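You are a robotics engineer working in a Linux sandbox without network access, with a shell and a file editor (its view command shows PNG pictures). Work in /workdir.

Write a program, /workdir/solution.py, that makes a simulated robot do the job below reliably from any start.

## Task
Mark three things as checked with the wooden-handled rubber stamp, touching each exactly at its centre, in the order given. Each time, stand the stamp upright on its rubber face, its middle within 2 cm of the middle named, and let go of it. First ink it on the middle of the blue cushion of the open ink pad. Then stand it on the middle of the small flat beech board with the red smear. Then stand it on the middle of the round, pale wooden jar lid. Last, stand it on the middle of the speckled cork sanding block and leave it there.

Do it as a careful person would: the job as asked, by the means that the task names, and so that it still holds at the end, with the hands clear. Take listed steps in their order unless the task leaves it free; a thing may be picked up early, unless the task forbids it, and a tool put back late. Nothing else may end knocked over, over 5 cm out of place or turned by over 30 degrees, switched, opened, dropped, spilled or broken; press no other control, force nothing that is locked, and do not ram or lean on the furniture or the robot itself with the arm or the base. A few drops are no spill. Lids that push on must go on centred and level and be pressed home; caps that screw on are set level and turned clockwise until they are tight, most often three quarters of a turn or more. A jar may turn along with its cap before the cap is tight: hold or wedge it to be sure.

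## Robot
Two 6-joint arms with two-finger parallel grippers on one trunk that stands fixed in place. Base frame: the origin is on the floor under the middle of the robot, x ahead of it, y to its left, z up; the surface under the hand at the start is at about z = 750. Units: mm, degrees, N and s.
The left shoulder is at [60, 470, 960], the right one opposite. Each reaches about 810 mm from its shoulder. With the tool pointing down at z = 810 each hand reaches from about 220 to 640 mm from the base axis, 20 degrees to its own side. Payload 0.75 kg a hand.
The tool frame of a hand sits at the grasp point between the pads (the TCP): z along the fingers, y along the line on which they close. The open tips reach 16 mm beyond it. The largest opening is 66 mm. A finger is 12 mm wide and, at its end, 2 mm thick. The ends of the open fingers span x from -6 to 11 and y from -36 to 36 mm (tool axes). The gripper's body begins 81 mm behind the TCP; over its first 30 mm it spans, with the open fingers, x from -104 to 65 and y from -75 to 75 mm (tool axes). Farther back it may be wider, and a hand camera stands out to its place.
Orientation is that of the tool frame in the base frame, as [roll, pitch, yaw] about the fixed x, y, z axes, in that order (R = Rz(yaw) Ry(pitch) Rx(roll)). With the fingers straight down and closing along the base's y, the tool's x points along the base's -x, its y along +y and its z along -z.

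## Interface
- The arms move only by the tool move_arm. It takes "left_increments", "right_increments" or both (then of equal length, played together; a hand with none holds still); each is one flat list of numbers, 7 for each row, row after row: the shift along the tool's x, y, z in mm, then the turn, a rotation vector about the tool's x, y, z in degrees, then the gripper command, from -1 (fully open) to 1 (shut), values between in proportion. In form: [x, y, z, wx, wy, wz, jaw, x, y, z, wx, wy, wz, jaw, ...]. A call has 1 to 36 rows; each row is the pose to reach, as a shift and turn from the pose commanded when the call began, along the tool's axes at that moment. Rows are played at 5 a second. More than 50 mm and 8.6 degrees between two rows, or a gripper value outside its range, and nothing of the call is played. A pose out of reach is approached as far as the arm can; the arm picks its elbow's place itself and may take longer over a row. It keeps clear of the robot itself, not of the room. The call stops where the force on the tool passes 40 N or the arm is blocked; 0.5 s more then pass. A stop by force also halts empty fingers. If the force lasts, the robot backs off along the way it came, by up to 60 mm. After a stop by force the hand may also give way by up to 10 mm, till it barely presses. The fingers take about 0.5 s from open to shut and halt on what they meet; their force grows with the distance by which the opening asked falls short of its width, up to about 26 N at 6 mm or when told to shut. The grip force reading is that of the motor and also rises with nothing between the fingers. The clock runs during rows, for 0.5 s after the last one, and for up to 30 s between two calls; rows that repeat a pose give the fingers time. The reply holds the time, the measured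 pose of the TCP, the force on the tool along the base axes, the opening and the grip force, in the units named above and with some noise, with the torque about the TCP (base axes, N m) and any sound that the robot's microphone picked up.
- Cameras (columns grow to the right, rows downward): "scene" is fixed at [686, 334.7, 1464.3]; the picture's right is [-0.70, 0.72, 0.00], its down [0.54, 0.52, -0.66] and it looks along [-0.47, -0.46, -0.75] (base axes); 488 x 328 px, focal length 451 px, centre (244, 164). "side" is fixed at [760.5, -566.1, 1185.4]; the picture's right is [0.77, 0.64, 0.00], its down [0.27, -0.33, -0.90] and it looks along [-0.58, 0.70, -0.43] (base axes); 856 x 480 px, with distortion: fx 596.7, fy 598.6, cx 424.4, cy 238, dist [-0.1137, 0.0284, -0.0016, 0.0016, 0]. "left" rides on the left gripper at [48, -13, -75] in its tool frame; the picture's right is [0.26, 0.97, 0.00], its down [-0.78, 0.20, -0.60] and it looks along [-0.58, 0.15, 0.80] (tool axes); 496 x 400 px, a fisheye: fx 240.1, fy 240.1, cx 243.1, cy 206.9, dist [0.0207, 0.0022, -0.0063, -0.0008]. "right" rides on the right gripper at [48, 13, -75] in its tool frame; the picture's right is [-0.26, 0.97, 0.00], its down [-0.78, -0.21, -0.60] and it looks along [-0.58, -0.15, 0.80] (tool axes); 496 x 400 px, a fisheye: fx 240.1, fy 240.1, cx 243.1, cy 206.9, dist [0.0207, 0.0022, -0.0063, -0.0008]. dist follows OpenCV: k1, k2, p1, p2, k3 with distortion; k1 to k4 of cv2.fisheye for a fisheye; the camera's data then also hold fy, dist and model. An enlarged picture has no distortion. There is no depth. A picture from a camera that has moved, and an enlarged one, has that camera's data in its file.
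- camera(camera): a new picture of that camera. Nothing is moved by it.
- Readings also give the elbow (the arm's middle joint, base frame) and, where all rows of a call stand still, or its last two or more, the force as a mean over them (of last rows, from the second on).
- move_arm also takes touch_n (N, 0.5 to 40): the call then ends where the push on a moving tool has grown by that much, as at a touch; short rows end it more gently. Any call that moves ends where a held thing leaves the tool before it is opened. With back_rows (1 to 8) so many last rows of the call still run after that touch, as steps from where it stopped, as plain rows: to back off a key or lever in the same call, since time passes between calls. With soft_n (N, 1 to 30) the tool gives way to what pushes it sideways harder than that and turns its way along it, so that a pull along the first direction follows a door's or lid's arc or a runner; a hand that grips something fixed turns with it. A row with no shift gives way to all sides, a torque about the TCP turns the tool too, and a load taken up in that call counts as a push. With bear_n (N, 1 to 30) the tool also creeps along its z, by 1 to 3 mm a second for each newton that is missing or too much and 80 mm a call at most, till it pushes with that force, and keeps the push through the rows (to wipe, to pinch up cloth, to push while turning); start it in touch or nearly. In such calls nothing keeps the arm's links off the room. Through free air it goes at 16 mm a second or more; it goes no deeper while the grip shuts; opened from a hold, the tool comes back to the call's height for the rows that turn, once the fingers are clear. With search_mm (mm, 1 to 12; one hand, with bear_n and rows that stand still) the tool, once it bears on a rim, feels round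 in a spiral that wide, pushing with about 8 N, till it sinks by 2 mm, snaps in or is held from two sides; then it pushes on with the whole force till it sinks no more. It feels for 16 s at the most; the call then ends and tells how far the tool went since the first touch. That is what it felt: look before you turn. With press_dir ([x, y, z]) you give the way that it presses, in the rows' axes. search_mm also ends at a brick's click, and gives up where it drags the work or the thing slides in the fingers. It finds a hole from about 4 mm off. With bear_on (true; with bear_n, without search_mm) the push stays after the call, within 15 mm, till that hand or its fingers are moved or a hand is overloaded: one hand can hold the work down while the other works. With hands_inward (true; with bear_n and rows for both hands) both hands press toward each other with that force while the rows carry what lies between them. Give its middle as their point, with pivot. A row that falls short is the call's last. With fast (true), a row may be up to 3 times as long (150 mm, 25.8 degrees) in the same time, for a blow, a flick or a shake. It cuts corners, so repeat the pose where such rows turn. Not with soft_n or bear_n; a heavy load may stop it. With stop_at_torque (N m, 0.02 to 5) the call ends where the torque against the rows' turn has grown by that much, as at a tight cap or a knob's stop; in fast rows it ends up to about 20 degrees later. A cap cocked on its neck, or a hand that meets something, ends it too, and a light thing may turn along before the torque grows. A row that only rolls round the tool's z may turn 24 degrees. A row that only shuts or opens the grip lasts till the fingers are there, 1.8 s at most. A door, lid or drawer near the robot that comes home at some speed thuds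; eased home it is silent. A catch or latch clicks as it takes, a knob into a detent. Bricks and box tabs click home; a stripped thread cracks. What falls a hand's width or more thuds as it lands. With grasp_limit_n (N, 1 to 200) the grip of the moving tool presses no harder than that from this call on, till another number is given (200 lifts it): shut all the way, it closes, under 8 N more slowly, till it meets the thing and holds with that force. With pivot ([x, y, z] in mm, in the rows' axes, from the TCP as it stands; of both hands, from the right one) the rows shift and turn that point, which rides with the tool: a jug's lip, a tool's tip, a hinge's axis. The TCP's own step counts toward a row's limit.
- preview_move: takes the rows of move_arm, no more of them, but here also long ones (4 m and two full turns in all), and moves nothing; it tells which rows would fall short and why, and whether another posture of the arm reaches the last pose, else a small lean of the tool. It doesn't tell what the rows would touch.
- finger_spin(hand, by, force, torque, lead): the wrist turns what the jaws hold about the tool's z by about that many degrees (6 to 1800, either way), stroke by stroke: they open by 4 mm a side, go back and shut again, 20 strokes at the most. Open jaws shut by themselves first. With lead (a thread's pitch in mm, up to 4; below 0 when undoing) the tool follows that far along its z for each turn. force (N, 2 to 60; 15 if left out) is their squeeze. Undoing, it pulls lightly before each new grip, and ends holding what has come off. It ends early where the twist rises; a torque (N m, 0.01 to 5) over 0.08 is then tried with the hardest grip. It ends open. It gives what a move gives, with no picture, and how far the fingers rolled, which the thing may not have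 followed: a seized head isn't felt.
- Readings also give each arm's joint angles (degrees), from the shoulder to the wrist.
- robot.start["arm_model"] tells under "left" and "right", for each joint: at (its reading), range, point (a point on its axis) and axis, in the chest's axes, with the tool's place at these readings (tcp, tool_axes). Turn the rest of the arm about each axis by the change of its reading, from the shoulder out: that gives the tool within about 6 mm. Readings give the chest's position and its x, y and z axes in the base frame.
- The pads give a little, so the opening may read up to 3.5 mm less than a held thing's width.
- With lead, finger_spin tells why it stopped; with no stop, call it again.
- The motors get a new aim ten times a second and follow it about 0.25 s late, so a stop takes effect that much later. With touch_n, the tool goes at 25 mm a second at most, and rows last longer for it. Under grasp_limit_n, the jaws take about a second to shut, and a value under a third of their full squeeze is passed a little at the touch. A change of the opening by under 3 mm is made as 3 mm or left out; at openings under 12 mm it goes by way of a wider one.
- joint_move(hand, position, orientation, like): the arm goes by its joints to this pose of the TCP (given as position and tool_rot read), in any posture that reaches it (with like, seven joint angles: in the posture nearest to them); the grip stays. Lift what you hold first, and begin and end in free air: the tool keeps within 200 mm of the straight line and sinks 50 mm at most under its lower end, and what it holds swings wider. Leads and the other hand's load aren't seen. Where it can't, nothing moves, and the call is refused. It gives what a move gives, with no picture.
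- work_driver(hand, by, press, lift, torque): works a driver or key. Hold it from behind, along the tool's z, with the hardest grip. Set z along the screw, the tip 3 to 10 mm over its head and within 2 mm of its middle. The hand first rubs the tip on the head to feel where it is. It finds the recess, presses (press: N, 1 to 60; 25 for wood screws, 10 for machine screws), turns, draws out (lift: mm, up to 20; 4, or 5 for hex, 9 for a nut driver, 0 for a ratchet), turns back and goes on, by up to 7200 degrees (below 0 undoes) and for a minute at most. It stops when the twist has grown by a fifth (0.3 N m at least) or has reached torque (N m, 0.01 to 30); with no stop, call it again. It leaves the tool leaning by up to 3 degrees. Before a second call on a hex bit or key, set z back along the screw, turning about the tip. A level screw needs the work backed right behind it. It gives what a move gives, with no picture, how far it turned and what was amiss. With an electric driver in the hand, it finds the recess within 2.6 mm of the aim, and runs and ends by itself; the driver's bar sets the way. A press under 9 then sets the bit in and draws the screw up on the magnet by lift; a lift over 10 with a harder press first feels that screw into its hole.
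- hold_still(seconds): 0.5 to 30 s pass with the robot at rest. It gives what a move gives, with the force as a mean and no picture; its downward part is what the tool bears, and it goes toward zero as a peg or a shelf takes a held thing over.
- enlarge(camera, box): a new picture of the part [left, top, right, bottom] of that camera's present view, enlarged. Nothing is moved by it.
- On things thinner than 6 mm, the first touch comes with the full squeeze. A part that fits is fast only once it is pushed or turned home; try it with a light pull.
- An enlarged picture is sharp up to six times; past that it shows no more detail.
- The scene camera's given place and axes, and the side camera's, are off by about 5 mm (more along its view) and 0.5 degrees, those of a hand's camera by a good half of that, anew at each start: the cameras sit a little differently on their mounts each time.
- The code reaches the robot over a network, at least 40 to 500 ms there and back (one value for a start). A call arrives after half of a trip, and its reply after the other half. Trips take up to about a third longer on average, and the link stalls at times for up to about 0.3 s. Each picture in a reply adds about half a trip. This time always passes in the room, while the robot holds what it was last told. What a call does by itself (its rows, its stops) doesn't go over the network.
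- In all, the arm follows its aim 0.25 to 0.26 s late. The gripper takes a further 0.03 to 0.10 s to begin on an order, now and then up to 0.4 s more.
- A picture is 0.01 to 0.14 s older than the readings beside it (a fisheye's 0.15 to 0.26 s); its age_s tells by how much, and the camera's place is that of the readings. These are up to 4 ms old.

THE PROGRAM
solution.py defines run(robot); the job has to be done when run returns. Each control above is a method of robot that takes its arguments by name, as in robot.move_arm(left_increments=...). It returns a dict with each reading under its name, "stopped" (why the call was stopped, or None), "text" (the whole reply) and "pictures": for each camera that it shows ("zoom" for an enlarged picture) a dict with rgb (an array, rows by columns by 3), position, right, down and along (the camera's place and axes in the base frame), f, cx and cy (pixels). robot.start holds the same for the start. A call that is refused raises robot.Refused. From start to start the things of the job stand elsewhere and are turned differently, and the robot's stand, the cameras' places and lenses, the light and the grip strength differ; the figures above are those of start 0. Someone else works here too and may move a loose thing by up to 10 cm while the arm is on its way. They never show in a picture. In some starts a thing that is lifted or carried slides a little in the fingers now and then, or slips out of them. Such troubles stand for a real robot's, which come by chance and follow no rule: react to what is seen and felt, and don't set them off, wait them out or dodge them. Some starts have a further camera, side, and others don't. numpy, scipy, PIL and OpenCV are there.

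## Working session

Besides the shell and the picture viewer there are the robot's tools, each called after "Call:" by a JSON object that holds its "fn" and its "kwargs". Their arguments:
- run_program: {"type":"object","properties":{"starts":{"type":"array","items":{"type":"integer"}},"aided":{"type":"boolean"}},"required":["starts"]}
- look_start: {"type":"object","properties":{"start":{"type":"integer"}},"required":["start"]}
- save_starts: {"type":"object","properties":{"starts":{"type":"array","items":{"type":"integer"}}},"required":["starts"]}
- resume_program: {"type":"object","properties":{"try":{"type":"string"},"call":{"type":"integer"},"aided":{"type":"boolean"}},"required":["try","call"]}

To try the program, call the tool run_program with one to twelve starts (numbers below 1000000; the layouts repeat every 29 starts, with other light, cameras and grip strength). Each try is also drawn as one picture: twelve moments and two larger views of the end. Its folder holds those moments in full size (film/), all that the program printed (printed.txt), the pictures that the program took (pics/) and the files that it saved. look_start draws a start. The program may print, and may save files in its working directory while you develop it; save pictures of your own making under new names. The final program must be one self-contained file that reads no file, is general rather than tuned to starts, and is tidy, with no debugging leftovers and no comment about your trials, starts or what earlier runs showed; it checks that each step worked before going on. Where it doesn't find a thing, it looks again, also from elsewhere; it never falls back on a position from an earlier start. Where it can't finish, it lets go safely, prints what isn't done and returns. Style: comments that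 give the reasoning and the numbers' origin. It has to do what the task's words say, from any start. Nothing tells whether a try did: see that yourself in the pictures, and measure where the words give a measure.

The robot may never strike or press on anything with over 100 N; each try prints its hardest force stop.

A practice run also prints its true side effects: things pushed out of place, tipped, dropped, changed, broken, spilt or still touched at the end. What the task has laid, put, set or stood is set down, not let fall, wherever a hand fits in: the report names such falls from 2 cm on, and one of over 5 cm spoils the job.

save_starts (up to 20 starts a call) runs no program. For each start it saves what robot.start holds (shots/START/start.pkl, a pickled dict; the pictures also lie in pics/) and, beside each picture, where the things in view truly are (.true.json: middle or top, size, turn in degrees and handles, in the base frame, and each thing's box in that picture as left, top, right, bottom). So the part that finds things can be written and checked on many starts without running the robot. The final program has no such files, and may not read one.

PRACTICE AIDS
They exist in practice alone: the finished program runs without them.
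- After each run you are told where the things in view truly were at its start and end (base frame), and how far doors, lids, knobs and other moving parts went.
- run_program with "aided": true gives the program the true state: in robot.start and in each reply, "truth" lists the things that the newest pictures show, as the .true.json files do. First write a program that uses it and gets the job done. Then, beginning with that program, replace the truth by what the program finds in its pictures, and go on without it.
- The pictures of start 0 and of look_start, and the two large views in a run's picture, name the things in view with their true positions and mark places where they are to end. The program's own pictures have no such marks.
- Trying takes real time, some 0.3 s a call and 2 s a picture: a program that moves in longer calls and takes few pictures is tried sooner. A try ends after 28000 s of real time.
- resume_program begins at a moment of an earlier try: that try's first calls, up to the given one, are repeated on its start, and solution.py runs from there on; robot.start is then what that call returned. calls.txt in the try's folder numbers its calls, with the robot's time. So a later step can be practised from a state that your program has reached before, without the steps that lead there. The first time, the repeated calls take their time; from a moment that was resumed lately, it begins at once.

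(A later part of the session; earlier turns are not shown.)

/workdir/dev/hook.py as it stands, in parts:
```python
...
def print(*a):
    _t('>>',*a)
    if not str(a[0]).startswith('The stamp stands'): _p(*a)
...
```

Call:
{"fn": "run_program", "kwargs": {"starts": [21,25,26,27,28,6], "aided": true}}

```text
start 21: the program ran to its end; ended at 156 s after 129 calls; force stops 0; side effects: none; picture: runs/011_start21/film.png
truly, at the start (base frame, mm): rubber stamp middle [435.0, 130.0, 789.0], turned -90.0 degrees; ink pad top [365.0, 245.0, 764.0], turned -90.0 degrees; beech base board middle [532.0, 82.0, 756.0], turned -31.0 degrees; lid middle [530.0, -60.0, 763.0], turned -90.0 degrees; sanding block middle [399.0, -17.0, 765.0], turned -96.0 degrees; ink pad middle [401.0, 245.0, 758.0], turned -90.0 degrees; long steel bolt middle [532.0, 310.0, 753.0], turned 50.0 degrees; large brass pulley middle [560.0, 240.0, 756.0], turned -82.0 degrees; wooden sorting tray middle [450.0, 480.0, 763.0], turned -90.0 degrees; sponge middle [420.0, -300.0, 766.0]; large brass pulley middle [605.0, 180.0, 756.0], turned -104.0 degrees; windmill sails middle [729.0, 230.0, 959.0], turned to -0.0 degrees (shut 0.0, open 360.0); green five-hole strip middle [655.0, 130.0, 750.0], turned -102.0 degrees; kitchen scale tare button middle [674.0, -75.0, 769.0], slid to -0.0 (shut 0.0, open 2.0); brake lever middle [770.0, 295.0, 810.0], turned to -0.0 degrees (shut 0.0, open 30.0); green pulley middle [735.0, 368.0, 755.0], turned -90.0 degrees
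truly, at the end (base frame, mm): rubber stamp middle [407.0, -17.0, 819.0], turned -79.0 degrees; ink pad top [365.0, 245.0, 764.0], turned -90.0 degrees; beech base board middle [532.0, 82.0, 756.0], turned -31.0 degrees; lid middle [530.0, -60.0, 763.0], turned -90.0 degrees; sanding block middle [401.0, -15.0, 765.0], turned -96.0 degrees; sponge middle [420.0, -300.0, 766.0]; ink pad middle [401.0, 245.0, 758.0], turned -90.0 degrees; wooden sorting tray middle [450.0, 480.0, 763.0], turned -90.0 degrees; cleaning cloth middle [453.0, -454.0, 751.0], its own corners [[354.0, -361.0, 751.0], [358.0, -548.0, 751.0], [546.0, -545.0, 751.0], [542.0, -358.0, 751.0]], 100% lying open; long steel bolt middle [532.0, 310.0, 753.0], turned 50.0 degrees; large brass pulley middle [560.0, 240.0, 756.0], turned -82.0 degrees; oil dish middle [640.0, -350.0, 773.0], turned -90.0 degrees; large brass pulley middle [605.0, 180.0, 756.0], turned -104.0 degrees; windmill sails middle [729.0, 230.0, 959.0], turned to -0.0 degrees (shut 0.0, open 360.0); glass storage jar middle [676.0, -516.0, 807.0], turned -180.0 degrees
truly, parts that move: windmill sails turns from 0 (shut) to 360 (open) degrees: -0 at the start, -0 to -0 on the way, -0 at the end; kitchen scale tare button slides from 0 (shut) to 2 (open) mm: -0 at the start, -0 to -0 on the way, -0 at the end; brake lever turns from 0 (shut) to 30 (open) degrees: -0 at the start, -0 to -0 on the way, -0 at the end; winding key turns from 0 (shut) to 360 (open) degrees: 0 at the start, 0 to 0 on the way, 0 at the end; spray bottle trigger turns from 0 (shut) to 20 (open) degrees: -0 at the start, -0 to -0 on the way, -0 at the end
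seen/true 2/1 3/1 3/4 4/6

start 25: the program ran to its end; ended at 141 s after 107 calls; force stops 0; side effects: none; picture: runs/011_start25/film.png
truly, at the start (base frame, mm): rubber stamp middle [358.0, -18.0, 789.0], turned -90.0 degrees; ink pad top [380.0, 146.0, 764.0], turned -110.0 degrees; beech base board middle [485.0, -33.0, 756.0], turned -103.0 degrees; lid middle [530.0, -160.0, 763.0], turned -90.0 degrees; sanding block middle [376.0, -191.0, 765.0], turned 57.0 degrees; ink pad middle [414.0, 134.0, 758.0], turned -110.0 degrees; sponge middle [420.0, -400.0, 766.0]; long steel bolt middle [532.0, 210.0, 753.0], turned 50.0 degrees; large brass pulley middle [560.0, 140.0, 756.0], turned -82.0 degrees; wooden sorting tray middle [450.0, 380.0, 763.0], turned -90.0 degrees; large brass pulley middle [605.0, 80.0, 756.0], turned -104.0 degrees; kitchen scale tare button middle [674.0, -175.0, 769.0], slid to -0.0 (shut 0.0, open 2.0); oil dish middle [640.0, -450.0, 773.0], turned -90.0 degrees; cleaning cloth middle [453.0, -554.0, 751.0], its own corners [[354.0, -461.0, 751.0], [358.0, -648.0, 751.0], [546.0, -645.0, 751.0], [542.0, -458.0, 751.0]], 100% lying open; spray bottle trigger middle [790.0, -284.0, 975.0], turned to -0.0 degrees (shut 0.0, open 20.0); windmill sails middle [729.0, 130.0, 959.0], turned to -0.0 degrees (shut 0.0, open 360.0)
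truly, at the end (base frame, mm): rubber stamp middle [374.0, -192.0, 819.0], turned -129.0 degrees; ink pad top [380.0, 146.0, 764.0], turned -110.0 degrees; beech base board middle [485.0, -33.0, 756.0], turned -103.0 degrees; lid middle [530.0, -160.0, 763.0], turned -90.0 degrees; sanding block middle [376.0, -191.0, 765.0], turned 57.0 degrees; sponge middle [420.0, -400.0, 766.0]; wooden sorting tray middle [450.0, 380.0, 763.0], turned -90.0 degrees; cleaning cloth middle [453.0, -554.0, 751.0], its own corners [[354.0, -461.0, 751.0], [358.0, -648.0, 751.0], [546.0, -645.0, 751.0], [542.0, -458.0, 751.0]], 100% lying open; ink pad middle [414.0, 134.0, 758.0], turned -110.0 degrees; long steel bolt middle [532.0, 210.0, 753.0], turned 50.0 degrees; pick-up magnet middle [600.0, 440.0, 764.0], turned -90.0 degrees; oil dish middle [640.0, -450.0, 773.0], turned -90.0 degrees; large brass pulley middle [560.0, 140.0, 756.0], turned -82.0 degrees; cardboard divider middle [344.0, 746.0, 792.0], turned 156.0 degrees; red seven-hole strip middle [635.0, 555.0, 750.0], turned -32.0 degrees
truly, parts that move: kitchen scale tare button slides from 0 (shut) to 2 (open) mm: -0 at the start, -0 to -0 on the way, -0 at the end; spray bottle trigger turns from 0 (shut) to 20 (open) degrees: -0 at the start, -0 to -0 on the way, -0 at the end; windmill sails turns from 0 (shut) to 360 (open) degrees: -0 at the start, -0 to -0 on the way, -0 at the end; winding key turns from 0 (shut) to 360 (open) degrees: 0 at the start, 0 to 0 on the way, 0 at the end
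seen/true 2/4 5/7 2/2 1/2

start 26: the program ran to its end; ended at 144 s after 116 calls; force stops 0; side effects: none; picture: runs/011_start26/film.png
truly, at the start (base frame, mm): rubber stamp middle [369.0, 60.0, 789.0], turned -90.0 degrees; ink pad top [335.0, 206.0, 764.0], turned -119.0 degrees; beech base board middle [508.0, 27.0, 756.0], turned -140.0 degrees; lid middle [480.0, -110.0, 763.0], turned -90.0 degrees; sanding block middle [329.0, -102.0, 765.0], turned -132.0 degrees; ink pad middle [367.0, 188.0, 758.0], turned -119.0 degrees; long steel bolt middle [482.0, 260.0, 753.0], turned 50.0 degrees; large brass pulley middle [510.0, 190.0, 756.0], turned -82.0 degrees; large brass pulley middle [555.0, 130.0, 756.0], turned -104.0 degrees; wooden sorting tray middle [400.0, 430.0, 763.0], turned -90.0 degrees; windmill sails middle [679.0, 180.0, 959.0], turned to -0.0 degrees (shut 0.0, open 360.0); sponge middle [370.0, -350.0, 766.0]; long steel bolt middle [338.0, 455.0, 757.0], turned -70.0 degrees; green five-hole strip middle [605.0, 80.0, 750.0], turned -102.0 degrees; green five-hole strip middle [424.0, 519.0, 754.0], turned -82.0 degrees; kitchen scale tare button middle [624.0, -125.0, 769.0], slid to -0.0 (shut 0.0, open 2.0)
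truly, at the end (base frame, mm): rubber stamp middle [329.0, -99.0, 819.0], turned -142.0 degrees; ink pad top [335.0, 206.0, 764.0], turned -119.0 degrees; beech base board middle [508.0, 27.0, 756.0], turned -140.0 degrees; lid middle [480.0, -110.0, 763.0], turned -90.0 degrees; sanding block middle [329.0, -102.0, 765.0], turned -132.0 degrees; sponge middle [370.0, -350.0, 766.0]; wooden sorting tray middle [400.0, 430.0, 763.0], turned -90.0 degrees; cleaning cloth middle [403.0, -504.0, 751.0], its own corners [[304.0, -410.0, 751.0], [308.0, -598.0, 751.0], [496.0, -595.0, 751.0], [492.0, -407.0, 751.0]], 100% lying open; green five-hole strip middle [424.0, 519.0, 754.0], turned -82.0 degrees; ink pad middle [367.0, 188.0, 758.0], turned -119.0 degrees; red five-hole strip middle [452.0, 520.0, 754.0], turned -96.0 degrees; pick-up magnet middle [550.0, 490.0, 764.0], turned -90.0 degrees; oil dish middle [590.0, -400.0, 773.0], turned -90.0 degrees; large brass pulley middle [510.0, 190.0, 756.0], turned -82.0 degrees; windmill sails middle [679.0, 180.0, 959.0], turned to -0.0 degrees (shut 0.0, open 360.0); large brass pulley middle [555.0, 130.0, 756.0], turned -104.0 degrees
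truly, parts that move: windmill sails turns from 0 (shut) to 360 (open) degrees: -0 at the start, -0 to -0 on the way, -0 at the end; kitchen scale tare button slides from 0 (shut) to 2 (open) mm: -0 at the start, -0 to -0 on the way, -0 at the end; winding key turns from 0 (shut) to 360 (open) degrees: 0 at the start, 0 to 0 on the way, 0 at the end; spray bottle trigger turns from 0 (shut) to 20 (open) degrees: -0 at the start, -0 to -0 on the way, -0 at the end
seen/true 3/5 6/7 1/3 4/3

start 27: the program ran to its end; ended at 155 s after 121 calls; force stops 0; side effects: none; picture: runs/011_start27/film.png
truly, at the start (base frame, mm): rubber stamp middle [320.0, 100.0, 789.0], turned -90.0 degrees; ink pad top [364.0, 266.0, 764.0], turned 107.0 degrees; beech base board middle [408.0, 107.0, 756.0], turned 10.0 degrees; lid middle [430.0, -60.0, 763.0], turned -90.0 degrees; sanding block middle [287.0, -82.0, 765.0], turned 96.0 degrees; windmill sails middle [629.0, 230.0, 959.0], turned to -0.0 degrees (shut 0.0, open 360.0); ink pad middle [329.0, 255.0, 758.0], turned 107.0 degrees; long steel bolt middle [432.0, 310.0, 753.0], turned 50.0 degrees; large brass pulley middle [460.0, 240.0, 756.0], turned -82.0 degrees; large brass pulley middle [505.0, 180.0, 756.0], turned -104.0 degrees; sponge middle [320.0, -300.0, 766.0]; green five-hole strip middle [555.0, 130.0, 750.0], turned -102.0 degrees; wooden sorting tray middle [350.0, 480.0, 763.0], turned -90.0 degrees; kitchen scale tare button middle [574.0, -75.0, 769.0], slid to -0.0 (shut 0.0, open 2.0); brake lever middle [670.0, 295.0, 810.0], turned to -0.0 degrees (shut 0.0, open 30.0); clockwork windmill middle [670.0, 230.0, 862.0], turned -90.0 degrees
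truly, at the end (base frame, mm): rubber stamp middle [292.0, -82.0, 819.0], turned -97.0 degrees; ink pad top [364.0, 266.0, 764.0], turned 107.0 degrees; beech base board middle [408.0, 107.0, 756.0], turned 10.0 degrees; lid middle [430.0, -60.0, 763.0], turned -90.0 degrees; sanding block middle [287.0, -82.0, 765.0], turned 96.0 degrees; sponge middle [320.0, -300.0, 766.0]; cleaning cloth middle [353.0, -454.0, 751.0], its own corners [[254.0, -360.0, 751.0], [258.0, -548.0, 751.0], [446.0, -545.0, 751.0], [442.0, -358.0, 751.0]], 100% lying open; wooden sorting tray middle [350.0, 480.0, 763.0], turned -90.0 degrees; ink pad middle [329.0, 255.0, 758.0], turned 107.0 degrees; oil dish middle [540.0, -350.0, 773.0], turned -90.0 degrees; large brass pulley middle [460.0, 240.0, 756.0], turned -82.0 degrees; green five-hole strip middle [374.0, 569.0, 754.0], turned -82.0 degrees; red five-hole strip middle [402.0, 570.0, 754.0], turned -96.0 degrees; windmill sails middle [629.0, 230.0, 959.0], turned to -0.0 degrees (shut 0.0, open 360.0); pick-up magnet middle [500.0, 540.0, 764.0], turned -90.0 degrees; large brass pulley middle [505.0, 180.0, 756.0], turned -104.0 degrees
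truly, parts that move: windmill sails turns from 0 (shut) to 360 (open) degrees: -0 at the start, -0 to -0 on the way, -0 at the end; kitchen scale tare button slides from 0 (shut) to 2 (open) mm: -0 at the start, -0 to -0 on the way, -0 at the end; brake lever turns from 0 (shut) to 30 (open) degrees: -0 at the start, -0 to -0 on the way, -0 at the end; winding key turns from 0 (shut) to 360 (open) degrees: 0 at the start, 0 to 0 on the way, 0 at the end; spray bottle trigger turns from 0 (shut) to 20 (open) degrees: -0 at the start, -0 to -0 on the way, -0 at the end; hoist lead screw turns from 0 (shut) to 360 (open) degrees: -0 at the start, -0 to -0 on the way, -0 at the end
seen/true 2/3 3/5 3/4 3/5

start 28: the program ran to its end; ended at 156 s after 118 calls; force stops 0; side effects: none; picture: runs/011_start28/film.png
truly, at the start (base frame, mm): rubber stamp middle [357.0, -7.0, 789.0], turned -90.0 degrees; ink pad top [386.0, 113.0, 764.0], turned -8.0 degrees; beech base board middle [472.0, -41.0, 756.0], turned 172.0 degrees; lid middle [480.0, -160.0, 763.0], turned -90.0 degrees; sanding block middle [315.0, -252.0, 765.0], turned -103.0 degrees; ink pad middle [391.0, 149.0, 758.0], turned -8.0 degrees; sponge middle [370.0, -400.0, 766.0]; large brass pulley middle [510.0, 140.0, 756.0], turned -82.0 degrees; spray bottle trigger middle [740.0, -283.0, 975.0], turned to -0.0 degrees (shut 0.0, open 20.0); long steel bolt middle [482.0, 210.0, 753.0], turned 50.0 degrees; large brass pulley middle [555.0, 80.0, 756.0], turned -104.0 degrees; windmill sails middle [679.0, 130.0, 959.0], turned to -0.0 degrees (shut 0.0, open 360.0); oil dish middle [590.0, -450.0, 773.0], turned -90.0 degrees; green five-hole strip middle [605.0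, 30.0, 750.0], turned -102.0 degrees; kitchen scale tare button middle [624.0, -175.0, 769.0], slid to -0.0 (shut 0.0, open 2.0); spray bottle middle [740.0, -320.0, 885.0], turned -90.0 degrees
truly, at the end (base frame, mm): rubber stamp middle [316.0, -252.0, 819.0], turned -91.0 degrees; ink pad top [386.0, 113.0, 764.0], turned -8.0 degrees; beech base board middle [472.0, -41.0, 756.0], turned 172.0 degrees; lid middle [480.0, -160.0, 763.0], turned -90.0 degrees; sanding block middle [315.0, -252.0, 765.0], turned -103.0 degrees; sponge middle [370.0, -400.0, 766.0]; wooden sorting tray middle [400.0, 380.0, 763.0], turned -90.0 degrees; green five-hole strip middle [424.0, 469.0, 754.0], turned -82.0 degrees; red five-hole strip middle [452.0, 470.0, 754.0], turned -96.0 degrees; cleaning cloth middle [403.0, -554.0, 751.0], its own corners [[304.0, -461.0, 751.0], [308.0, -648.0, 751.0], [496.0, -645.0, 751.0], [492.0, -458.0, 751.0]], 100% lying open; pick-up magnet middle [550.0, 440.0, 764.0], turned -90.0 degrees; long steel bolt middle [482.0, 210.0, 753.0], turned 50.0 degrees; green triangular bracket middle [455.0, 568.0, 756.0], turned -55.0 degrees; oil dish middle [590.0, -450.0, 773.0], turned -90.0 degrees; ink pad middle [391.0, 149.0, 758.0], turned -8.0 degrees; large brass pulley middle [510.0, 140.0, 756.0], turned -82.0 degrees
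truly, parts that move: spray bottle trigger turns from 0 (shut) to 20 (open) degrees: -0 at the start, -0 to -0 on the way, -0 at the end; windmill sails turns from 0 (shut) to 360 (open) degrees: -0 at the start, -0 to -0 on the way, -0 at the end; kitchen scale tare button slides from 0 (shut) to 2 (open) mm: -0 at the start, -0 to -0 on the way, -0 at the end; brake lever turns from 0 (shut) to 30 (open) degrees: -0 at the start, -0 to -0 on the way, -0 at the end; winding key turns from 0 (shut) to 360 (open) degrees: 0 at the start, 0 to 0 on the way, 0 at the end
seen/true 8/7 4/2 1/0 2/1

start 6: the program ran to its end; ended at 169 s after 111 calls; force stops 0; side effects: none; picture: runs/011_start6/film.png
truly, at the start (base frame, mm): rubber stamp middle [414.0, 48.0, 789.0], turned -90.0 degrees; ink pad top [383.0, 229.0, 764.0], turned -171.0 degrees; beech base board middle [593.0, 34.0, 756.0], turned -94.0 degrees; lid middle [530.0, -110.0, 763.0], turned -90.0 degrees; sanding block middle [397.0, -159.0, 765.0], turned 162.0 degrees; ink pad middle [388.0, 193.0, 758.0], turned -171.0 degrees; sponge middle [420.0, -350.0, 766.0]; long steel bolt middle [532.0, 260.0, 753.0], turned 50.0 degrees; large brass pulley middle [560.0, 190.0, 756.0], turned -82.0 degrees; large brass pulley middle [605.0, 130.0, 756.0], turned -104.0 degrees; kitchen scale tare button middle [674.0, -125.0, 769.0], slid to -0.0 (shut 0.0, open 2.0); windmill sails middle [729.0, 180.0, 959.0], turned to -0.0 degrees (shut 0.0, open 360.0); wooden sorting tray middle [450.0, 430.0, 763.0], turned -90.0 degrees; green five-hole strip middle [655.0, 80.0, 750.0], turned -102.0 degrees
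truly, at the end (base frame, mm): rubber stamp middle [399.0, -161.0, 819.0], turned -18.0 degrees; ink pad top [383.0, 229.0, 764.0], turned -171.0 degrees; beech base board middle [593.0, 34.0, 756.0], turned -94.0 degrees; lid middle [530.0, -110.0, 763.0], turned -90.0 degrees; sanding block middle [397.0, -159.0, 765.0], turned 162.0 degrees; sponge middle [420.0, -350.0, 766.0]; wooden sorting tray middle [450.0, 430.0, 763.0], turned -90.0 degrees; cleaning cloth middle [453.0, -504.0, 751.0], its own corners [[354.0, -410.0, 751.0], [358.0, -598.0, 751.0], [546.0, -595.0, 751.0], [542.0, -407.0, 751.0]], 100% lying open; ink pad middle [388.0, 193.0, 758.0], turned -171.0 degrees; green five-hole strip middle [474.0, 519.0, 754.0], turned -82.0 degrees; red five-hole strip middle [502.0, 520.0, 754.0], turned -96.0 degrees; long steel bolt middle [532.0, 260.0, 753.0], turned 50.0 degrees; oil dish middle [640.0, -400.0, 773.0], turned -90.0 degrees; large brass pulley middle [560.0, 190.0, 756.0], turned -82.0 degrees; windmill sails middle [729.0, 180.0, 959.0], turned to -0.0 degrees (shut 0.0, open 360.0); large brass pulley middle [605.0, 130.0, 756.0], turned -104.0 degrees
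truly, parts that move: kitchen scale tare button slides from 0 (shut) to 2 (open) mm: -0 at the start, -0 to -0 on the way, -0 at the end; windmill sails turns from 0 (shut) to 360 (open) degrees: -0 at the start, -0 to -0 on the way, -0 at the end; winding key turns from 0 (shut) to 360 (open) degrees: 0 at the start, 0 to 0 on the way, 0 at the end; brake lever turns from 0 (shut) to 30 (open) degrees: -0 at the start, -0 to -0 on the way, -0 at the end; spray bottle trigger turns from 0 (shut) to 20 (open) degrees: -0 at the start, -0 to -0 on the way, -0 at the end
seen/true 2/2 2/0 7/5 6/3
```

Call:
{"fn": "run_program", "kwargs": {"starts": [100,101,102,103,104,105]}}

```text
start 100: the program ran to its end; ended at 156 s after 106 calls; force stops 0; side effects: none; picture: runs/012_start100/film.png
truly, at the start (base frame, mm): rubber stamp middle [347.0, -36.0, 789.0], turned -90.0 degrees; ink pad top [455.0, 178.0, 764.0], turned 68.0 degrees; beech base board middle [482.0, 41.0, 756.0], turned -161.0 degrees; lid middle [530.0, -110.0, 763.0], turned -90.0 degrees; sanding block middle [376.0, -202.0, 765.0], turned 79.0 degrees; ink pad middle [421.0, 192.0, 758.0], turned 68.0 degrees; long steel bolt middle [532.0, 260.0, 753.0], turned 50.0 degrees; large brass pulley middle [560.0, 190.0, 756.0], turned -82.0 degrees; sponge middle [420.0, -350.0, 766.0]; large brass pulley middle [605.0, 130.0, 756.0], turned -104.0 degrees; windmill sails middle [729.0, 180.0, 959.0], turned to -0.0 degrees (shut 0.0, open 360.0); wooden sorting tray middle [450.0, 430.0, 763.0], turned -90.0 degrees; green five-hole strip middle [655.0, 80.0, 750.0], turned -102.0 degrees; long steel bolt middle [388.0, 455.0, 757.0], turned -70.0 degrees; cleaning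 cloth middle [453.0, -504.0, 751.0], its own corners [[354.0, -411.0, 751.0], [358.0, -598.0, 751.0], [546.0, -595.0, 751.0], [542.0, -408.0, 751.0]], 100% lying open; spray bottle trigger middle [790.0, -234.0, 975.0], turned to -0.0 degrees (shut 0.0, open 20.0)
truly, at the end (base frame, mm): rubber stamp middle [378.0, -203.0, 819.0], turned -114.0 degrees; ink pad top [455.0, 178.0, 764.0], turned 68.0 degrees; beech base board middle [482.0, 41.0, 756.0], turned -161.0 degrees; lid middle [530.0, -110.0, 763.0], turned -90.0 degrees; sanding block middle [376.0, -202.0, 765.0], turned 79.0 degrees; sponge middle [420.0, -350.0, 766.0]; wooden sorting tray middle [450.0, 430.0, 763.0], turned -90.0 degrees; cleaning cloth middle [453.0, -504.0, 751.0], its own corners [[354.0, -411.0, 751.0], [358.0, -598.0, 751.0], [546.0, -595.0, 751.0], [542.0, -408.0, 751.0]], 100% lying open; green five-hole strip middle [474.0, 519.0, 754.0], turned -82.0 degrees; red five-hole strip middle [502.0, 520.0, 754.0], turned -96.0 degrees; ink pad middle [421.0, 192.0, 758.0], turned 68.0 degrees; long steel bolt middle [532.0, 260.0, 753.0], turned 50.0 degrees; pick-up magnet middle [600.0, 490.0, 764.0], turned -90.0 degrees; oil dish middle [640.0, -400.0, 773.0], turned -90.0 degrees; large brass pulley middle [560.0, 190.0, 756.0], turned -82.0 degrees; green triangular bracket middle [505.0, 618.0, 756.0], turned -55.0 degrees
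truly, parts that move: windmill sails turns from 0 (shut) to 360 (open) degrees: -0 at the start, -0 to -0 on the way, -0 at the end; spray bottle trigger turns from 0 (shut) to 20 (open) degrees: -0 at the start, -0 to -0 on the way, -0 at the end; kitchen scale tare button slides from 0 (shut) to 2 (open) mm: -0 at the start, -0 to -0 on the way, -0 at the end; winding key turns from 0 (shut) to 360 (open) degrees: 0 at the start, 0 to 0 on the way, 0 at the end; brake lever turns from 0 (shut) to 30 (open) degrees: -0 at the start, -0 to -0 on the way, -0 at the end
seen/true 3/? 3/? 3/? 2/?

start 101: the program ran to its end; ended at 155 s after 123 calls; force stops 0; side effects: none; picture: runs/012_start101/film.png
truly, at the start (base frame, mm): rubber stamp middle [321.0, 0.0, 789.0], turned -90.0 degrees; ink pad top [404.0, 116.0, 764.0], turned 91.0 degrees; beech base board middle [444.0, -10.0, 756.0], turned 14.0 degrees; lid middle [480.0, -160.0, 763.0], turned -90.0 degrees; sanding block middle [333.0, -164.0, 765.0], turned 99.0 degrees; ink pad middle [368.0, 116.0, 758.0], turned 91.0 degrees; sponge middle [370.0, -400.0, 766.0]; long steel bolt middle [482.0, 210.0, 753.0], turned 50.0 degrees; large brass pulley middle [510.0, 140.0, 756.0], turned -82.0 degrees; spray bottle trigger middle [740.0, -283.0, 975.0], turned to -0.0 degrees (shut 0.0, open 20.0); windmill sails middle [679.0, 130.0, 959.0], turned to -0.0 degrees (shut 0.0, open 360.0); large brass pulley middle [555.0, 80.0, 756.0], turned -104.0 degrees; kitchen scale tare button middle [624.0, -175.0, 769.0], slid to -0.0 (shut 0.0, open 2.0); wooden sorting tray middle [400.0, 380.0, 763.0], turned -90.0 degrees; oil dish middle [590.0, -450.0, 773.0], turned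 -90.0 degrees; spray bottle middle [740.0, -320.0, 885.0], turned -90.0 degrees
truly, at the end (base frame, mm): rubber stamp middle [338.0, -163.0, 819.0], turned -83.0 degrees; ink pad top [404.0, 116.0, 764.0], turned 91.0 degrees; beech base board middle [444.0, -10.0, 756.0], turned 14.0 degrees; lid middle [480.0, -160.0, 763.0], turned -90.0 degrees; sanding block middle [333.0, -164.0, 765.0], turned 99.0 degrees; sponge middle [370.0, -400.0, 766.0]; wooden sorting tray middle [400.0, 380.0, 763.0], turned -90.0 degrees; green five-hole strip middle [424.0, 469.0, 754.0], turned -82.0 degrees; red five-hole strip middle [452.0, 470.0, 754.0], turned -96.0 degrees; cleaning cloth middle [403.0, -554.0, 751.0], its own corners [[304.0, -461.0, 751.0], [308.0, -648.0, 751.0], [496.0, -645.0, 751.0], [492.0, -458.0, 751.0]], 100% lying open; pick-up magnet middle [550.0, 440.0, 764.0], turned -90.0 degrees; long steel bolt middle [482.0, 210.0, 753.0], turned 50.0 degrees; green triangular bracket middle [455.0, 568.0, 756.0], turned -55.0 degrees; oil dish middle [590.0, -450.0, 773.0], turned -90.0 degrees; ink pad middle [368.0, 116.0, 758.0], turned 91.0 degrees; large brass pulley middle [510.0, 140.0, 756.0], turned -82.0 degrees
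truly, parts that move: spray bottle trigger turns from 0 (shut) to 20 (open) degrees: -0 at the start, -0 to -0 on the way, -0 at the end; windmill sails turns from 0 (shut) to 360 (open) degrees: -0 at the start, -0 to -0 on the way, -0 at the end; kitchen scale tare button slides from 0 (shut) to 2 (open) mm: -0 at the start, -0 to -0 on the way, -0 at the end; brake lever turns from 0 (shut) to 30 (open) degrees: -0 at the start, -0 to -0 on the way, -0 at the end; winding key turns from 0 (shut) to 360 (open) degrees: 0 at the start, 0 to 0 on the way, 0 at the end
seen/true 2/? 3/? 1/? 5/?

start 102: the program ran to its end; ended at 186 s after 115 calls; force stops 0; side effects: none; picture: runs/012_start102/film.png
truly, at the start (base frame, mm): rubber stamp middle [381.0, -30.0, 789.0], turned -90.0 degrees; ink pad top [399.0, 189.0, 764.0], turned -91.0 degrees; beech base board middle [486.0, 46.0, 756.0], turned -26.0 degrees; lid middle [530.0, -110.0, 763.0], turned -90.0 degrees; sanding block middle [388.0, -162.0, 765.0], turned -75.0 degrees; ink pad middle [435.0, 189.0, 758.0], turned -91.0 degrees; large brass pulley middle [560.0, 190.0, 756.0], turned -82.0 degrees; long steel bolt middle [532.0, 260.0, 753.0], turned 50.0 degrees; large brass pulley middle [605.0, 130.0, 756.0], turned -104.0 degrees; wooden sorting tray middle [450.0, 430.0, 763.0], turned -90.0 degrees; long steel bolt middle [388.0, 455.0, 757.0], turned -70.0 degrees; green five-hole strip middle [655.0, 80.0, 750.0], turned -102.0 degrees; windmill sails middle [729.0, 180.0, 959.0], turned to -0.0 degrees (shut 0.0, open 360.0); sponge middle [420.0, -350.0, 766.0]
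truly, at the end (base frame, mm): rubber stamp middle [390.0, -161.0, 819.0], turned -89.0 degrees; ink pad top [399.0, 189.0, 764.0], turned -91.0 degrees; beech base board middle [486.0, 46.0, 756.0], turned -26.0 degrees; lid middle [530.0, -110.0, 763.0], turned -90.0 degrees; sanding block middle [388.0, -162.0, 765.0], turned -75.0 degrees; sponge middle [420.0, -350.0, 766.0]; wooden sorting tray middle [450.0, 430.0, 763.0], turned -90.0 degrees; cleaning cloth middle [453.0, -504.0, 751.0], its own corners [[354.0, -411.0, 751.0], [358.0, -598.0, 751.0], [546.0, -595.0, 751.0], [542.0, -408.0, 751.0]], 100% lying open; green five-hole strip middle [474.0, 519.0, 754.0], turned -82.0 degrees; ink pad middle [435.0, 189.0, 758.0], turned -91.0 degrees; red five-hole strip middle [502.0, 520.0, 754.0], turned -96.0 degrees; long steel bolt middle [532.0, 260.0, 753.0], turned 50.0 degrees; pick-up magnet middle [600.0, 490.0, 764.0], turned -90.0 degrees; oil dish middle [640.0, -400.0, 773.0], turned -90.0 degrees; large brass pulley middle [560.0, 190.0, 756.0], turned -82.0 degrees; green triangular bracket middle [505.0, 618.0, 756.0], turned -55.0 degrees
truly, parts that move: windmill sails turns from 0 (shut) to 360 (open) degrees: -0 at the start, -0 to -0 on the way, -0 at the end; kitchen scale tare button slides from 0 (shut) to 2 (open) mm: -0 at the start, -0 to -0 on the way, -0 at the end; winding key turns from 0 (shut) to 360 (open) degrees: 0 at the start, 0 to 0 on the way, 0 at the end; brake lever turns from 0 (shut) to 30 (open) degrees: -0 at the start, -0 to -0 on the way, -0 at the end; spray bottle trigger turns from 0 (shut) to 20 (open) degrees: -0 at the start, -0 to -0 on the way, -0 at the end
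seen/true 5/? 2/? 1/? 2/?

start 103: the program ran to its end; ended at 137 s after 108 calls; force stops 0; side effects: none; picture: runs/012_start103/film.png
truly, at the start (base frame, mm): rubber stamp middle [391.0, -33.0, 789.0], turned -90.0 degrees; ink pad top [457.0, 131.0, 764.0], turned 131.0 degrees; beech base board middle [536.0, -44.0, 756.0], turned 16.0 degrees; lid middle [530.0, -160.0, 763.0], turned -90.0 degrees; sanding block middle [379.0, -150.0, 765.0], turned -72.0 degrees; ink pad middle [430.0, 107.0, 758.0], turned 131.0 degrees; sponge middle [420.0, -400.0, 766.0]; long steel bolt middle [532.0, 210.0, 753.0], turned 50.0 degrees; large brass pulley middle [560.0, 140.0, 756.0], turned -82.0 degrees; large brass pulley middle [605.0, 80.0, 756.0], turned -104.0 degrees; kitchen scale tare button middle [674.0, -175.0, 769.0], slid to -0.0 (shut 0.0, open 2.0); wooden sorting tray middle [450.0, 380.0, 763.0], turned -90.0 degrees; windmill sails middle [729.0, 130.0, 959.0], turned to -0.0 degrees (shut 0.0, open 360.0); green five-hole strip middle [655.0, 30.0, 750.0], turned -102.0 degrees; oil dish middle [640.0, -450.0, 773.0], turned -90.0 degrees; cleaning cloth middle [453.0, -554.0, 751.0], its own corners [[354.0, -461.0, 751.0], [358.0, -648.0, 751.0], [546.0, -645.0, 751.0], [542.0, -458.0, 751.0]], 100% lying open
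truly, at the end (base frame, mm): rubber stamp middle [381.0, -152.0, 819.0], turned -54.0 degrees; ink pad top [457.0, 131.0, 764.0], turned 131.0 degrees; beech base board middle [536.0, -44.0, 756.0], turned 16.0 degrees; lid middle [530.0, -160.0, 763.0], turned -90.0 degrees; sanding block middle [379.0, -150.0, 765.0], turned -72.0 degrees; sponge middle [420.0, -400.0, 766.0]; wooden sorting tray middle [450.0, 380.0, 763.0], turned -90.0 degrees; green five-hole strip middle [474.0, 469.0, 754.0], turned -82.0 degrees; red five-hole strip middle [502.0, 470.0, 754.0], turned -96.0 degrees; cleaning cloth middle [453.0, -554.0, 751.0], its own corners [[354.0, -461.0, 751.0], [358.0, -648.0, 751.0], [546.0, -645.0, 751.0], [542.0, -458.0, 751.0]], 100% lying open; green triangular bracket middle [505.0, 568.0, 756.0], turned -55.0 degrees; pick-up magnet middle [600.0, 440.0, 764.0], turned -90.0 degrees; ink pad middle [430.0, 107.0, 758.0], turned 131.0 degrees; oil dish middle [640.0, -450.0, 773.0], turned -90.0 degrees; large brass pulley middle [560.0, 140.0, 756.0], turned -82.0 degrees; cardboard divider middle [344.0, 746.0, 792.0], turned 156.0 degrees
truly, parts that move: kitchen scale tare button slides from 0 (shut) to 2 (open) mm: -0 at the start, -0 to -0 on the way, -0 at the end; windmill sails turns from 0 (shut) to 360 (open) degrees: -0 at the start, -0 to -0 on the way, -0 at the end; winding key turns from 0 (shut) to 360 (open) degrees: 0 at the start, 0 to 0 on the way, 0 at the end; brake lever turns from 0 (shut) to 30 (open) degrees: -0 at the start, -0 to -0 on the way, -0 at the end; spray bottle trigger turns from 0 (shut) to 20 (open) degrees: -0 at the start, -0 to -0 on the way, -0 at the end
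seen/true 5/? 6/? 3/? 4/?

start 104: the program ran to its end; ended at 137 s after 115 calls; force stops 0; side effects: none; picture: runs/012_start104/film.png
truly, at the start (base frame, mm): rubber stamp middle [292.0, 104.0, 789.0], turned -90.0 degrees; ink pad top [373.0, 240.0, 764.0], turned 77.0 degrees; beech base board middle [513.0, 77.0, 756.0], turned -34.0 degrees; lid middle [480.0, -60.0, 763.0], turned -90.0 degrees; sanding block middle [332.0, -148.0, 765.0], turned 41.0 degrees; ink pad middle [338.0, 248.0, 758.0], turned 77.0 degrees; sponge middle [370.0, -300.0, 766.0]; long steel bolt middle [482.0, 310.0, 753.0], turned 50.0 degrees; large brass pulley middle [510.0, 240.0, 756.0], turned -82.0 degrees; windmill sails middle [679.0, 230.0, 959.0], turned to -0.0 degrees (shut 0.0, open 360.0); large brass pulley middle [555.0, 180.0, 756.0], turned -104.0 degrees; kitchen scale tare button middle [624.0, -75.0, 769.0], slid to -0.0 (shut 0.0, open 2.0); wooden sorting tray middle [400.0, 480.0, 763.0], turned -90.0 degrees; green five-hole strip middle [605.0, 130.0, 750.0], turned -102.0 degrees; spray bottle trigger middle [740.0, -183.0, 975.0], turned to -0.0 degrees (shut 0.0, open 20.0); oil dish middle [590.0, -350.0, 773.0], turned -90.0 degrees
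truly, at the end (base frame, mm): rubber stamp middle [331.0, -150.0, 819.0], turned -130.0 degrees; ink pad top [373.0, 240.0, 764.0], turned 77.0 degrees; beech base board middle [513.0, 77.0, 756.0], turned -34.0 degrees; lid middle [480.0, -60.0, 763.0], turned -90.0 degrees; sanding block middle [332.0, -148.0, 765.0], turned 41.0 degrees; sponge middle [370.0, -300.0, 766.0]; cleaning cloth middle [403.0, -454.0, 751.0], its own corners [[304.0, -361.0, 751.0], [308.0, -548.0, 751.0], [496.0, -545.0, 751.0], [492.0, -358.0, 751.0]], 100% lying open; wooden sorting tray middle [400.0, 480.0, 763.0], turned -90.0 degrees; ink pad middle [338.0, 248.0, 758.0], turned 77.0 degrees; long steel bolt middle [482.0, 310.0, 753.0], turned 50.0 degrees; large brass pulley middle [510.0, 240.0, 756.0], turned -82.0 degrees; oil dish middle [590.0, -350.0, 773.0], turned -90.0 degrees; windmill sails middle [679.0, 230.0, 959.0], turned to -0.0 degrees (shut 0.0, open 360.0); glass storage jar middle [630.0, -508.0, 807.0], turned 149.0 degrees; large brass pulley middle [555.0, 180.0, 756.0], turned -104.0 degrees; green pulley middle [685.0, 368.0, 755.0], turned -90.0 degrees
truly, parts that move: windmill sails turns from 0 (shut) to 360 (open) degrees: -0 at the start, -0 to -0 on the way, -0 at the end; kitchen scale tare button slides from 0 (shut) to 2 (open) mm: -0 at the start, -0 to -0 on the way, -0 at the end; spray bottle trigger turns from 0 (shut) to 20 (open) degrees: -0 at the start, -0 to -0 on the way, -0 at the end; winding key turns from 0 (shut) to 360 (open) degrees: 0 at the start, 0 to 0 on the way, 0 at the end; brake lever turns from 0 (shut) to 30 (open) degrees: -0 at the start, -0 to -0 on the way, -0 at the end; hoist lead screw turns from 0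 (shut) to 360 (open) degrees: -0 at the start, -0 to -0 on the way, -0 at the end
seen/true 5/? 9/? 2/? 2/?

start 105: the program ran to its end; ended at 140 s after 104 calls; force stops 0; side effects: none; picture: runs/012_start105/film.png
truly, at the start (base frame, mm): rubber stamp middle [319.0, 98.0, 789.0], turned -90.0 degrees; ink pad top [397.0, 219.0, 764.0], turned 94.0 degrees; beech base board middle [471.0, 44.0, 756.0], turned 87.0 degrees; lid middle [480.0, -110.0, 763.0], turned -90.0 degrees; sanding block middle [323.0, -89.0, 765.0], turned 25.0 degrees; kitchen scale tare button middle [624.0, -125.0, 769.0], slid to -0.0 (shut 0.0, open 2.0); ink pad middle [361.0, 216.0, 758.0], turned 94.0 degrees; sponge middle [370.0, -350.0, 766.0]; green five-hole strip middle [605.0, 80.0, 750.0], turned -102.0 degrees; large brass pulley middle [510.0, 190.0, 756.0], turned -82.0 degrees; long steel bolt middle [482.0, 260.0, 753.0], turned 50.0 degrees; large brass pulley middle [555.0, 130.0, 756.0], turned -104.0 degrees; spray bottle trigger middle [740.0, -233.0, 975.0], turned to -0.0 degrees (shut 0.0, open 20.0); kitchen scale middle [710.0, -70.0, 759.0], turned -90.0 degrees; windmill sails middle [679.0, 180.0, 959.0], turned to -0.0 degrees (shut 0.0, open 360.0); spray bottle middle [740.0, -270.0, 885.0], turned -90.0 degrees
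truly, at the end (base frame, mm): rubber stamp middle [325.0, -87.0, 819.0], turned -134.0 degrees; ink pad top [397.0, 218.0, 764.0], turned 94.0 degrees; beech base board middle [471.0, 44.0, 756.0], turned 87.0 degrees; lid middle [480.0, -110.0, 763.0], turned -90.0 degrees; sanding block middle [323.0, -89.0, 765.0], turned 24.0 degrees; sponge middle [370.0, -350.0, 766.0]; wooden sorting tray middle [400.0, 430.0, 763.0], turned -90.0 degrees; cleaning cloth middle [403.0, -504.0, 751.0], its own corners [[304.0, -410.0, 751.0], [308.0, -598.0, 751.0], [496.0, -595.0, 751.0], [492.0, -407.0, 751.0]], 100% lying open; ink pad middle [361.0, 216.0, 758.0], turned 94.0 degrees; green five-hole strip middle [424.0, 519.0, 754.0], turned -82.0 degrees; red five-hole strip middle [452.0, 520.0, 754.0], turned -96.0 degrees; long steel bolt middle [482.0, 260.0, 753.0], turned 50.0 degrees; pick-up magnet middle [550.0, 490.0, 764.0], turned -90.0 degrees; oil dish middle [590.0, -400.0, 773.0], turned -90.0 degrees; large brass pulley middle [510.0, 190.0, 756.0], turned -82.0 degrees; green triangular bracket middle [455.0, 618.0, 756.0], turned -55.0 degrees
truly, parts that move: kitchen scale tare button slides from 0 (shut) to 2 (open) mm: -0 at the start, -0 to -0 on the way, -0 at the end; spray bottle trigger turns from 0 (shut) to 20 (open) degrees: -0 at the start, -0 to -0 on the way, -0 at the end; windmill sails turns from 0 (shut) to 360 (open) degrees: -0 at the start, -0 to -0 on the way, -0 at the end; winding key turns from 0 (shut) to 360 (open) degrees: 0 at the start, 0 to 0 on the way, 0 at the end; brake lever turns from 0 (shut) to 30 (open) degrees: -0 at the start, -0 to -0 on the way, -0 at the end
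seen/true 1/? 7/? 1/? 3/?
```

```bash
cd /workdir && cat > dev/slides.py <<'EOF'
import re,glob,sys,numpy as np
for d in sorted(glob.glob('/workdir/runs/'+sys.argv[1]+'*')):
    out=[]; nf=0
    for l in open(d+'/trace.txt'):
        if 'NOT FOUND' in l and 'stamp' in l or 'follow' in l: nf+=1
        if '  hold ' in l:
            v=[np.array(x.split(),float) for x in re.findall(r'\[([^\]]*)\]',l)]
            dp,da=np.linalg.norm(v[0]-v[2]),np.linalg.norm(v[1]-v[3])
            if dp>4.5 or da>5: out.append('%s %.0fmm %.0fdeg'%(l.split()[0],dp,da))
    print(d.split('/')[-1],'nf/follow',nf,out)
EOF
python3 dev/slides.py 01[12]
```

```text
011_start21 nf/follow 1 ['61s 0mm 8deg', '66s 0mm 5deg', '67s 0mm 8deg']
011_start25 nf/follow 1 []
011_start26 nf/follow 0 []
011_start27 nf/follow 0 ['136s 2mm 6deg']
011_start28 nf/follow 2 ['77s 2mm 11deg', '81s 2mm 6deg']
011_start6 nf/follow 4 []
012_start100 nf/follow 0 []
012_start101 nf/follow 0 ['66s 1mm 6deg']
012_start102 nf/follow 1 []
012_start103 nf/follow 0 []
012_start104 nf/follow 1 ['56s 1mm 5deg']
012_start105 nf/follow 0 []
```

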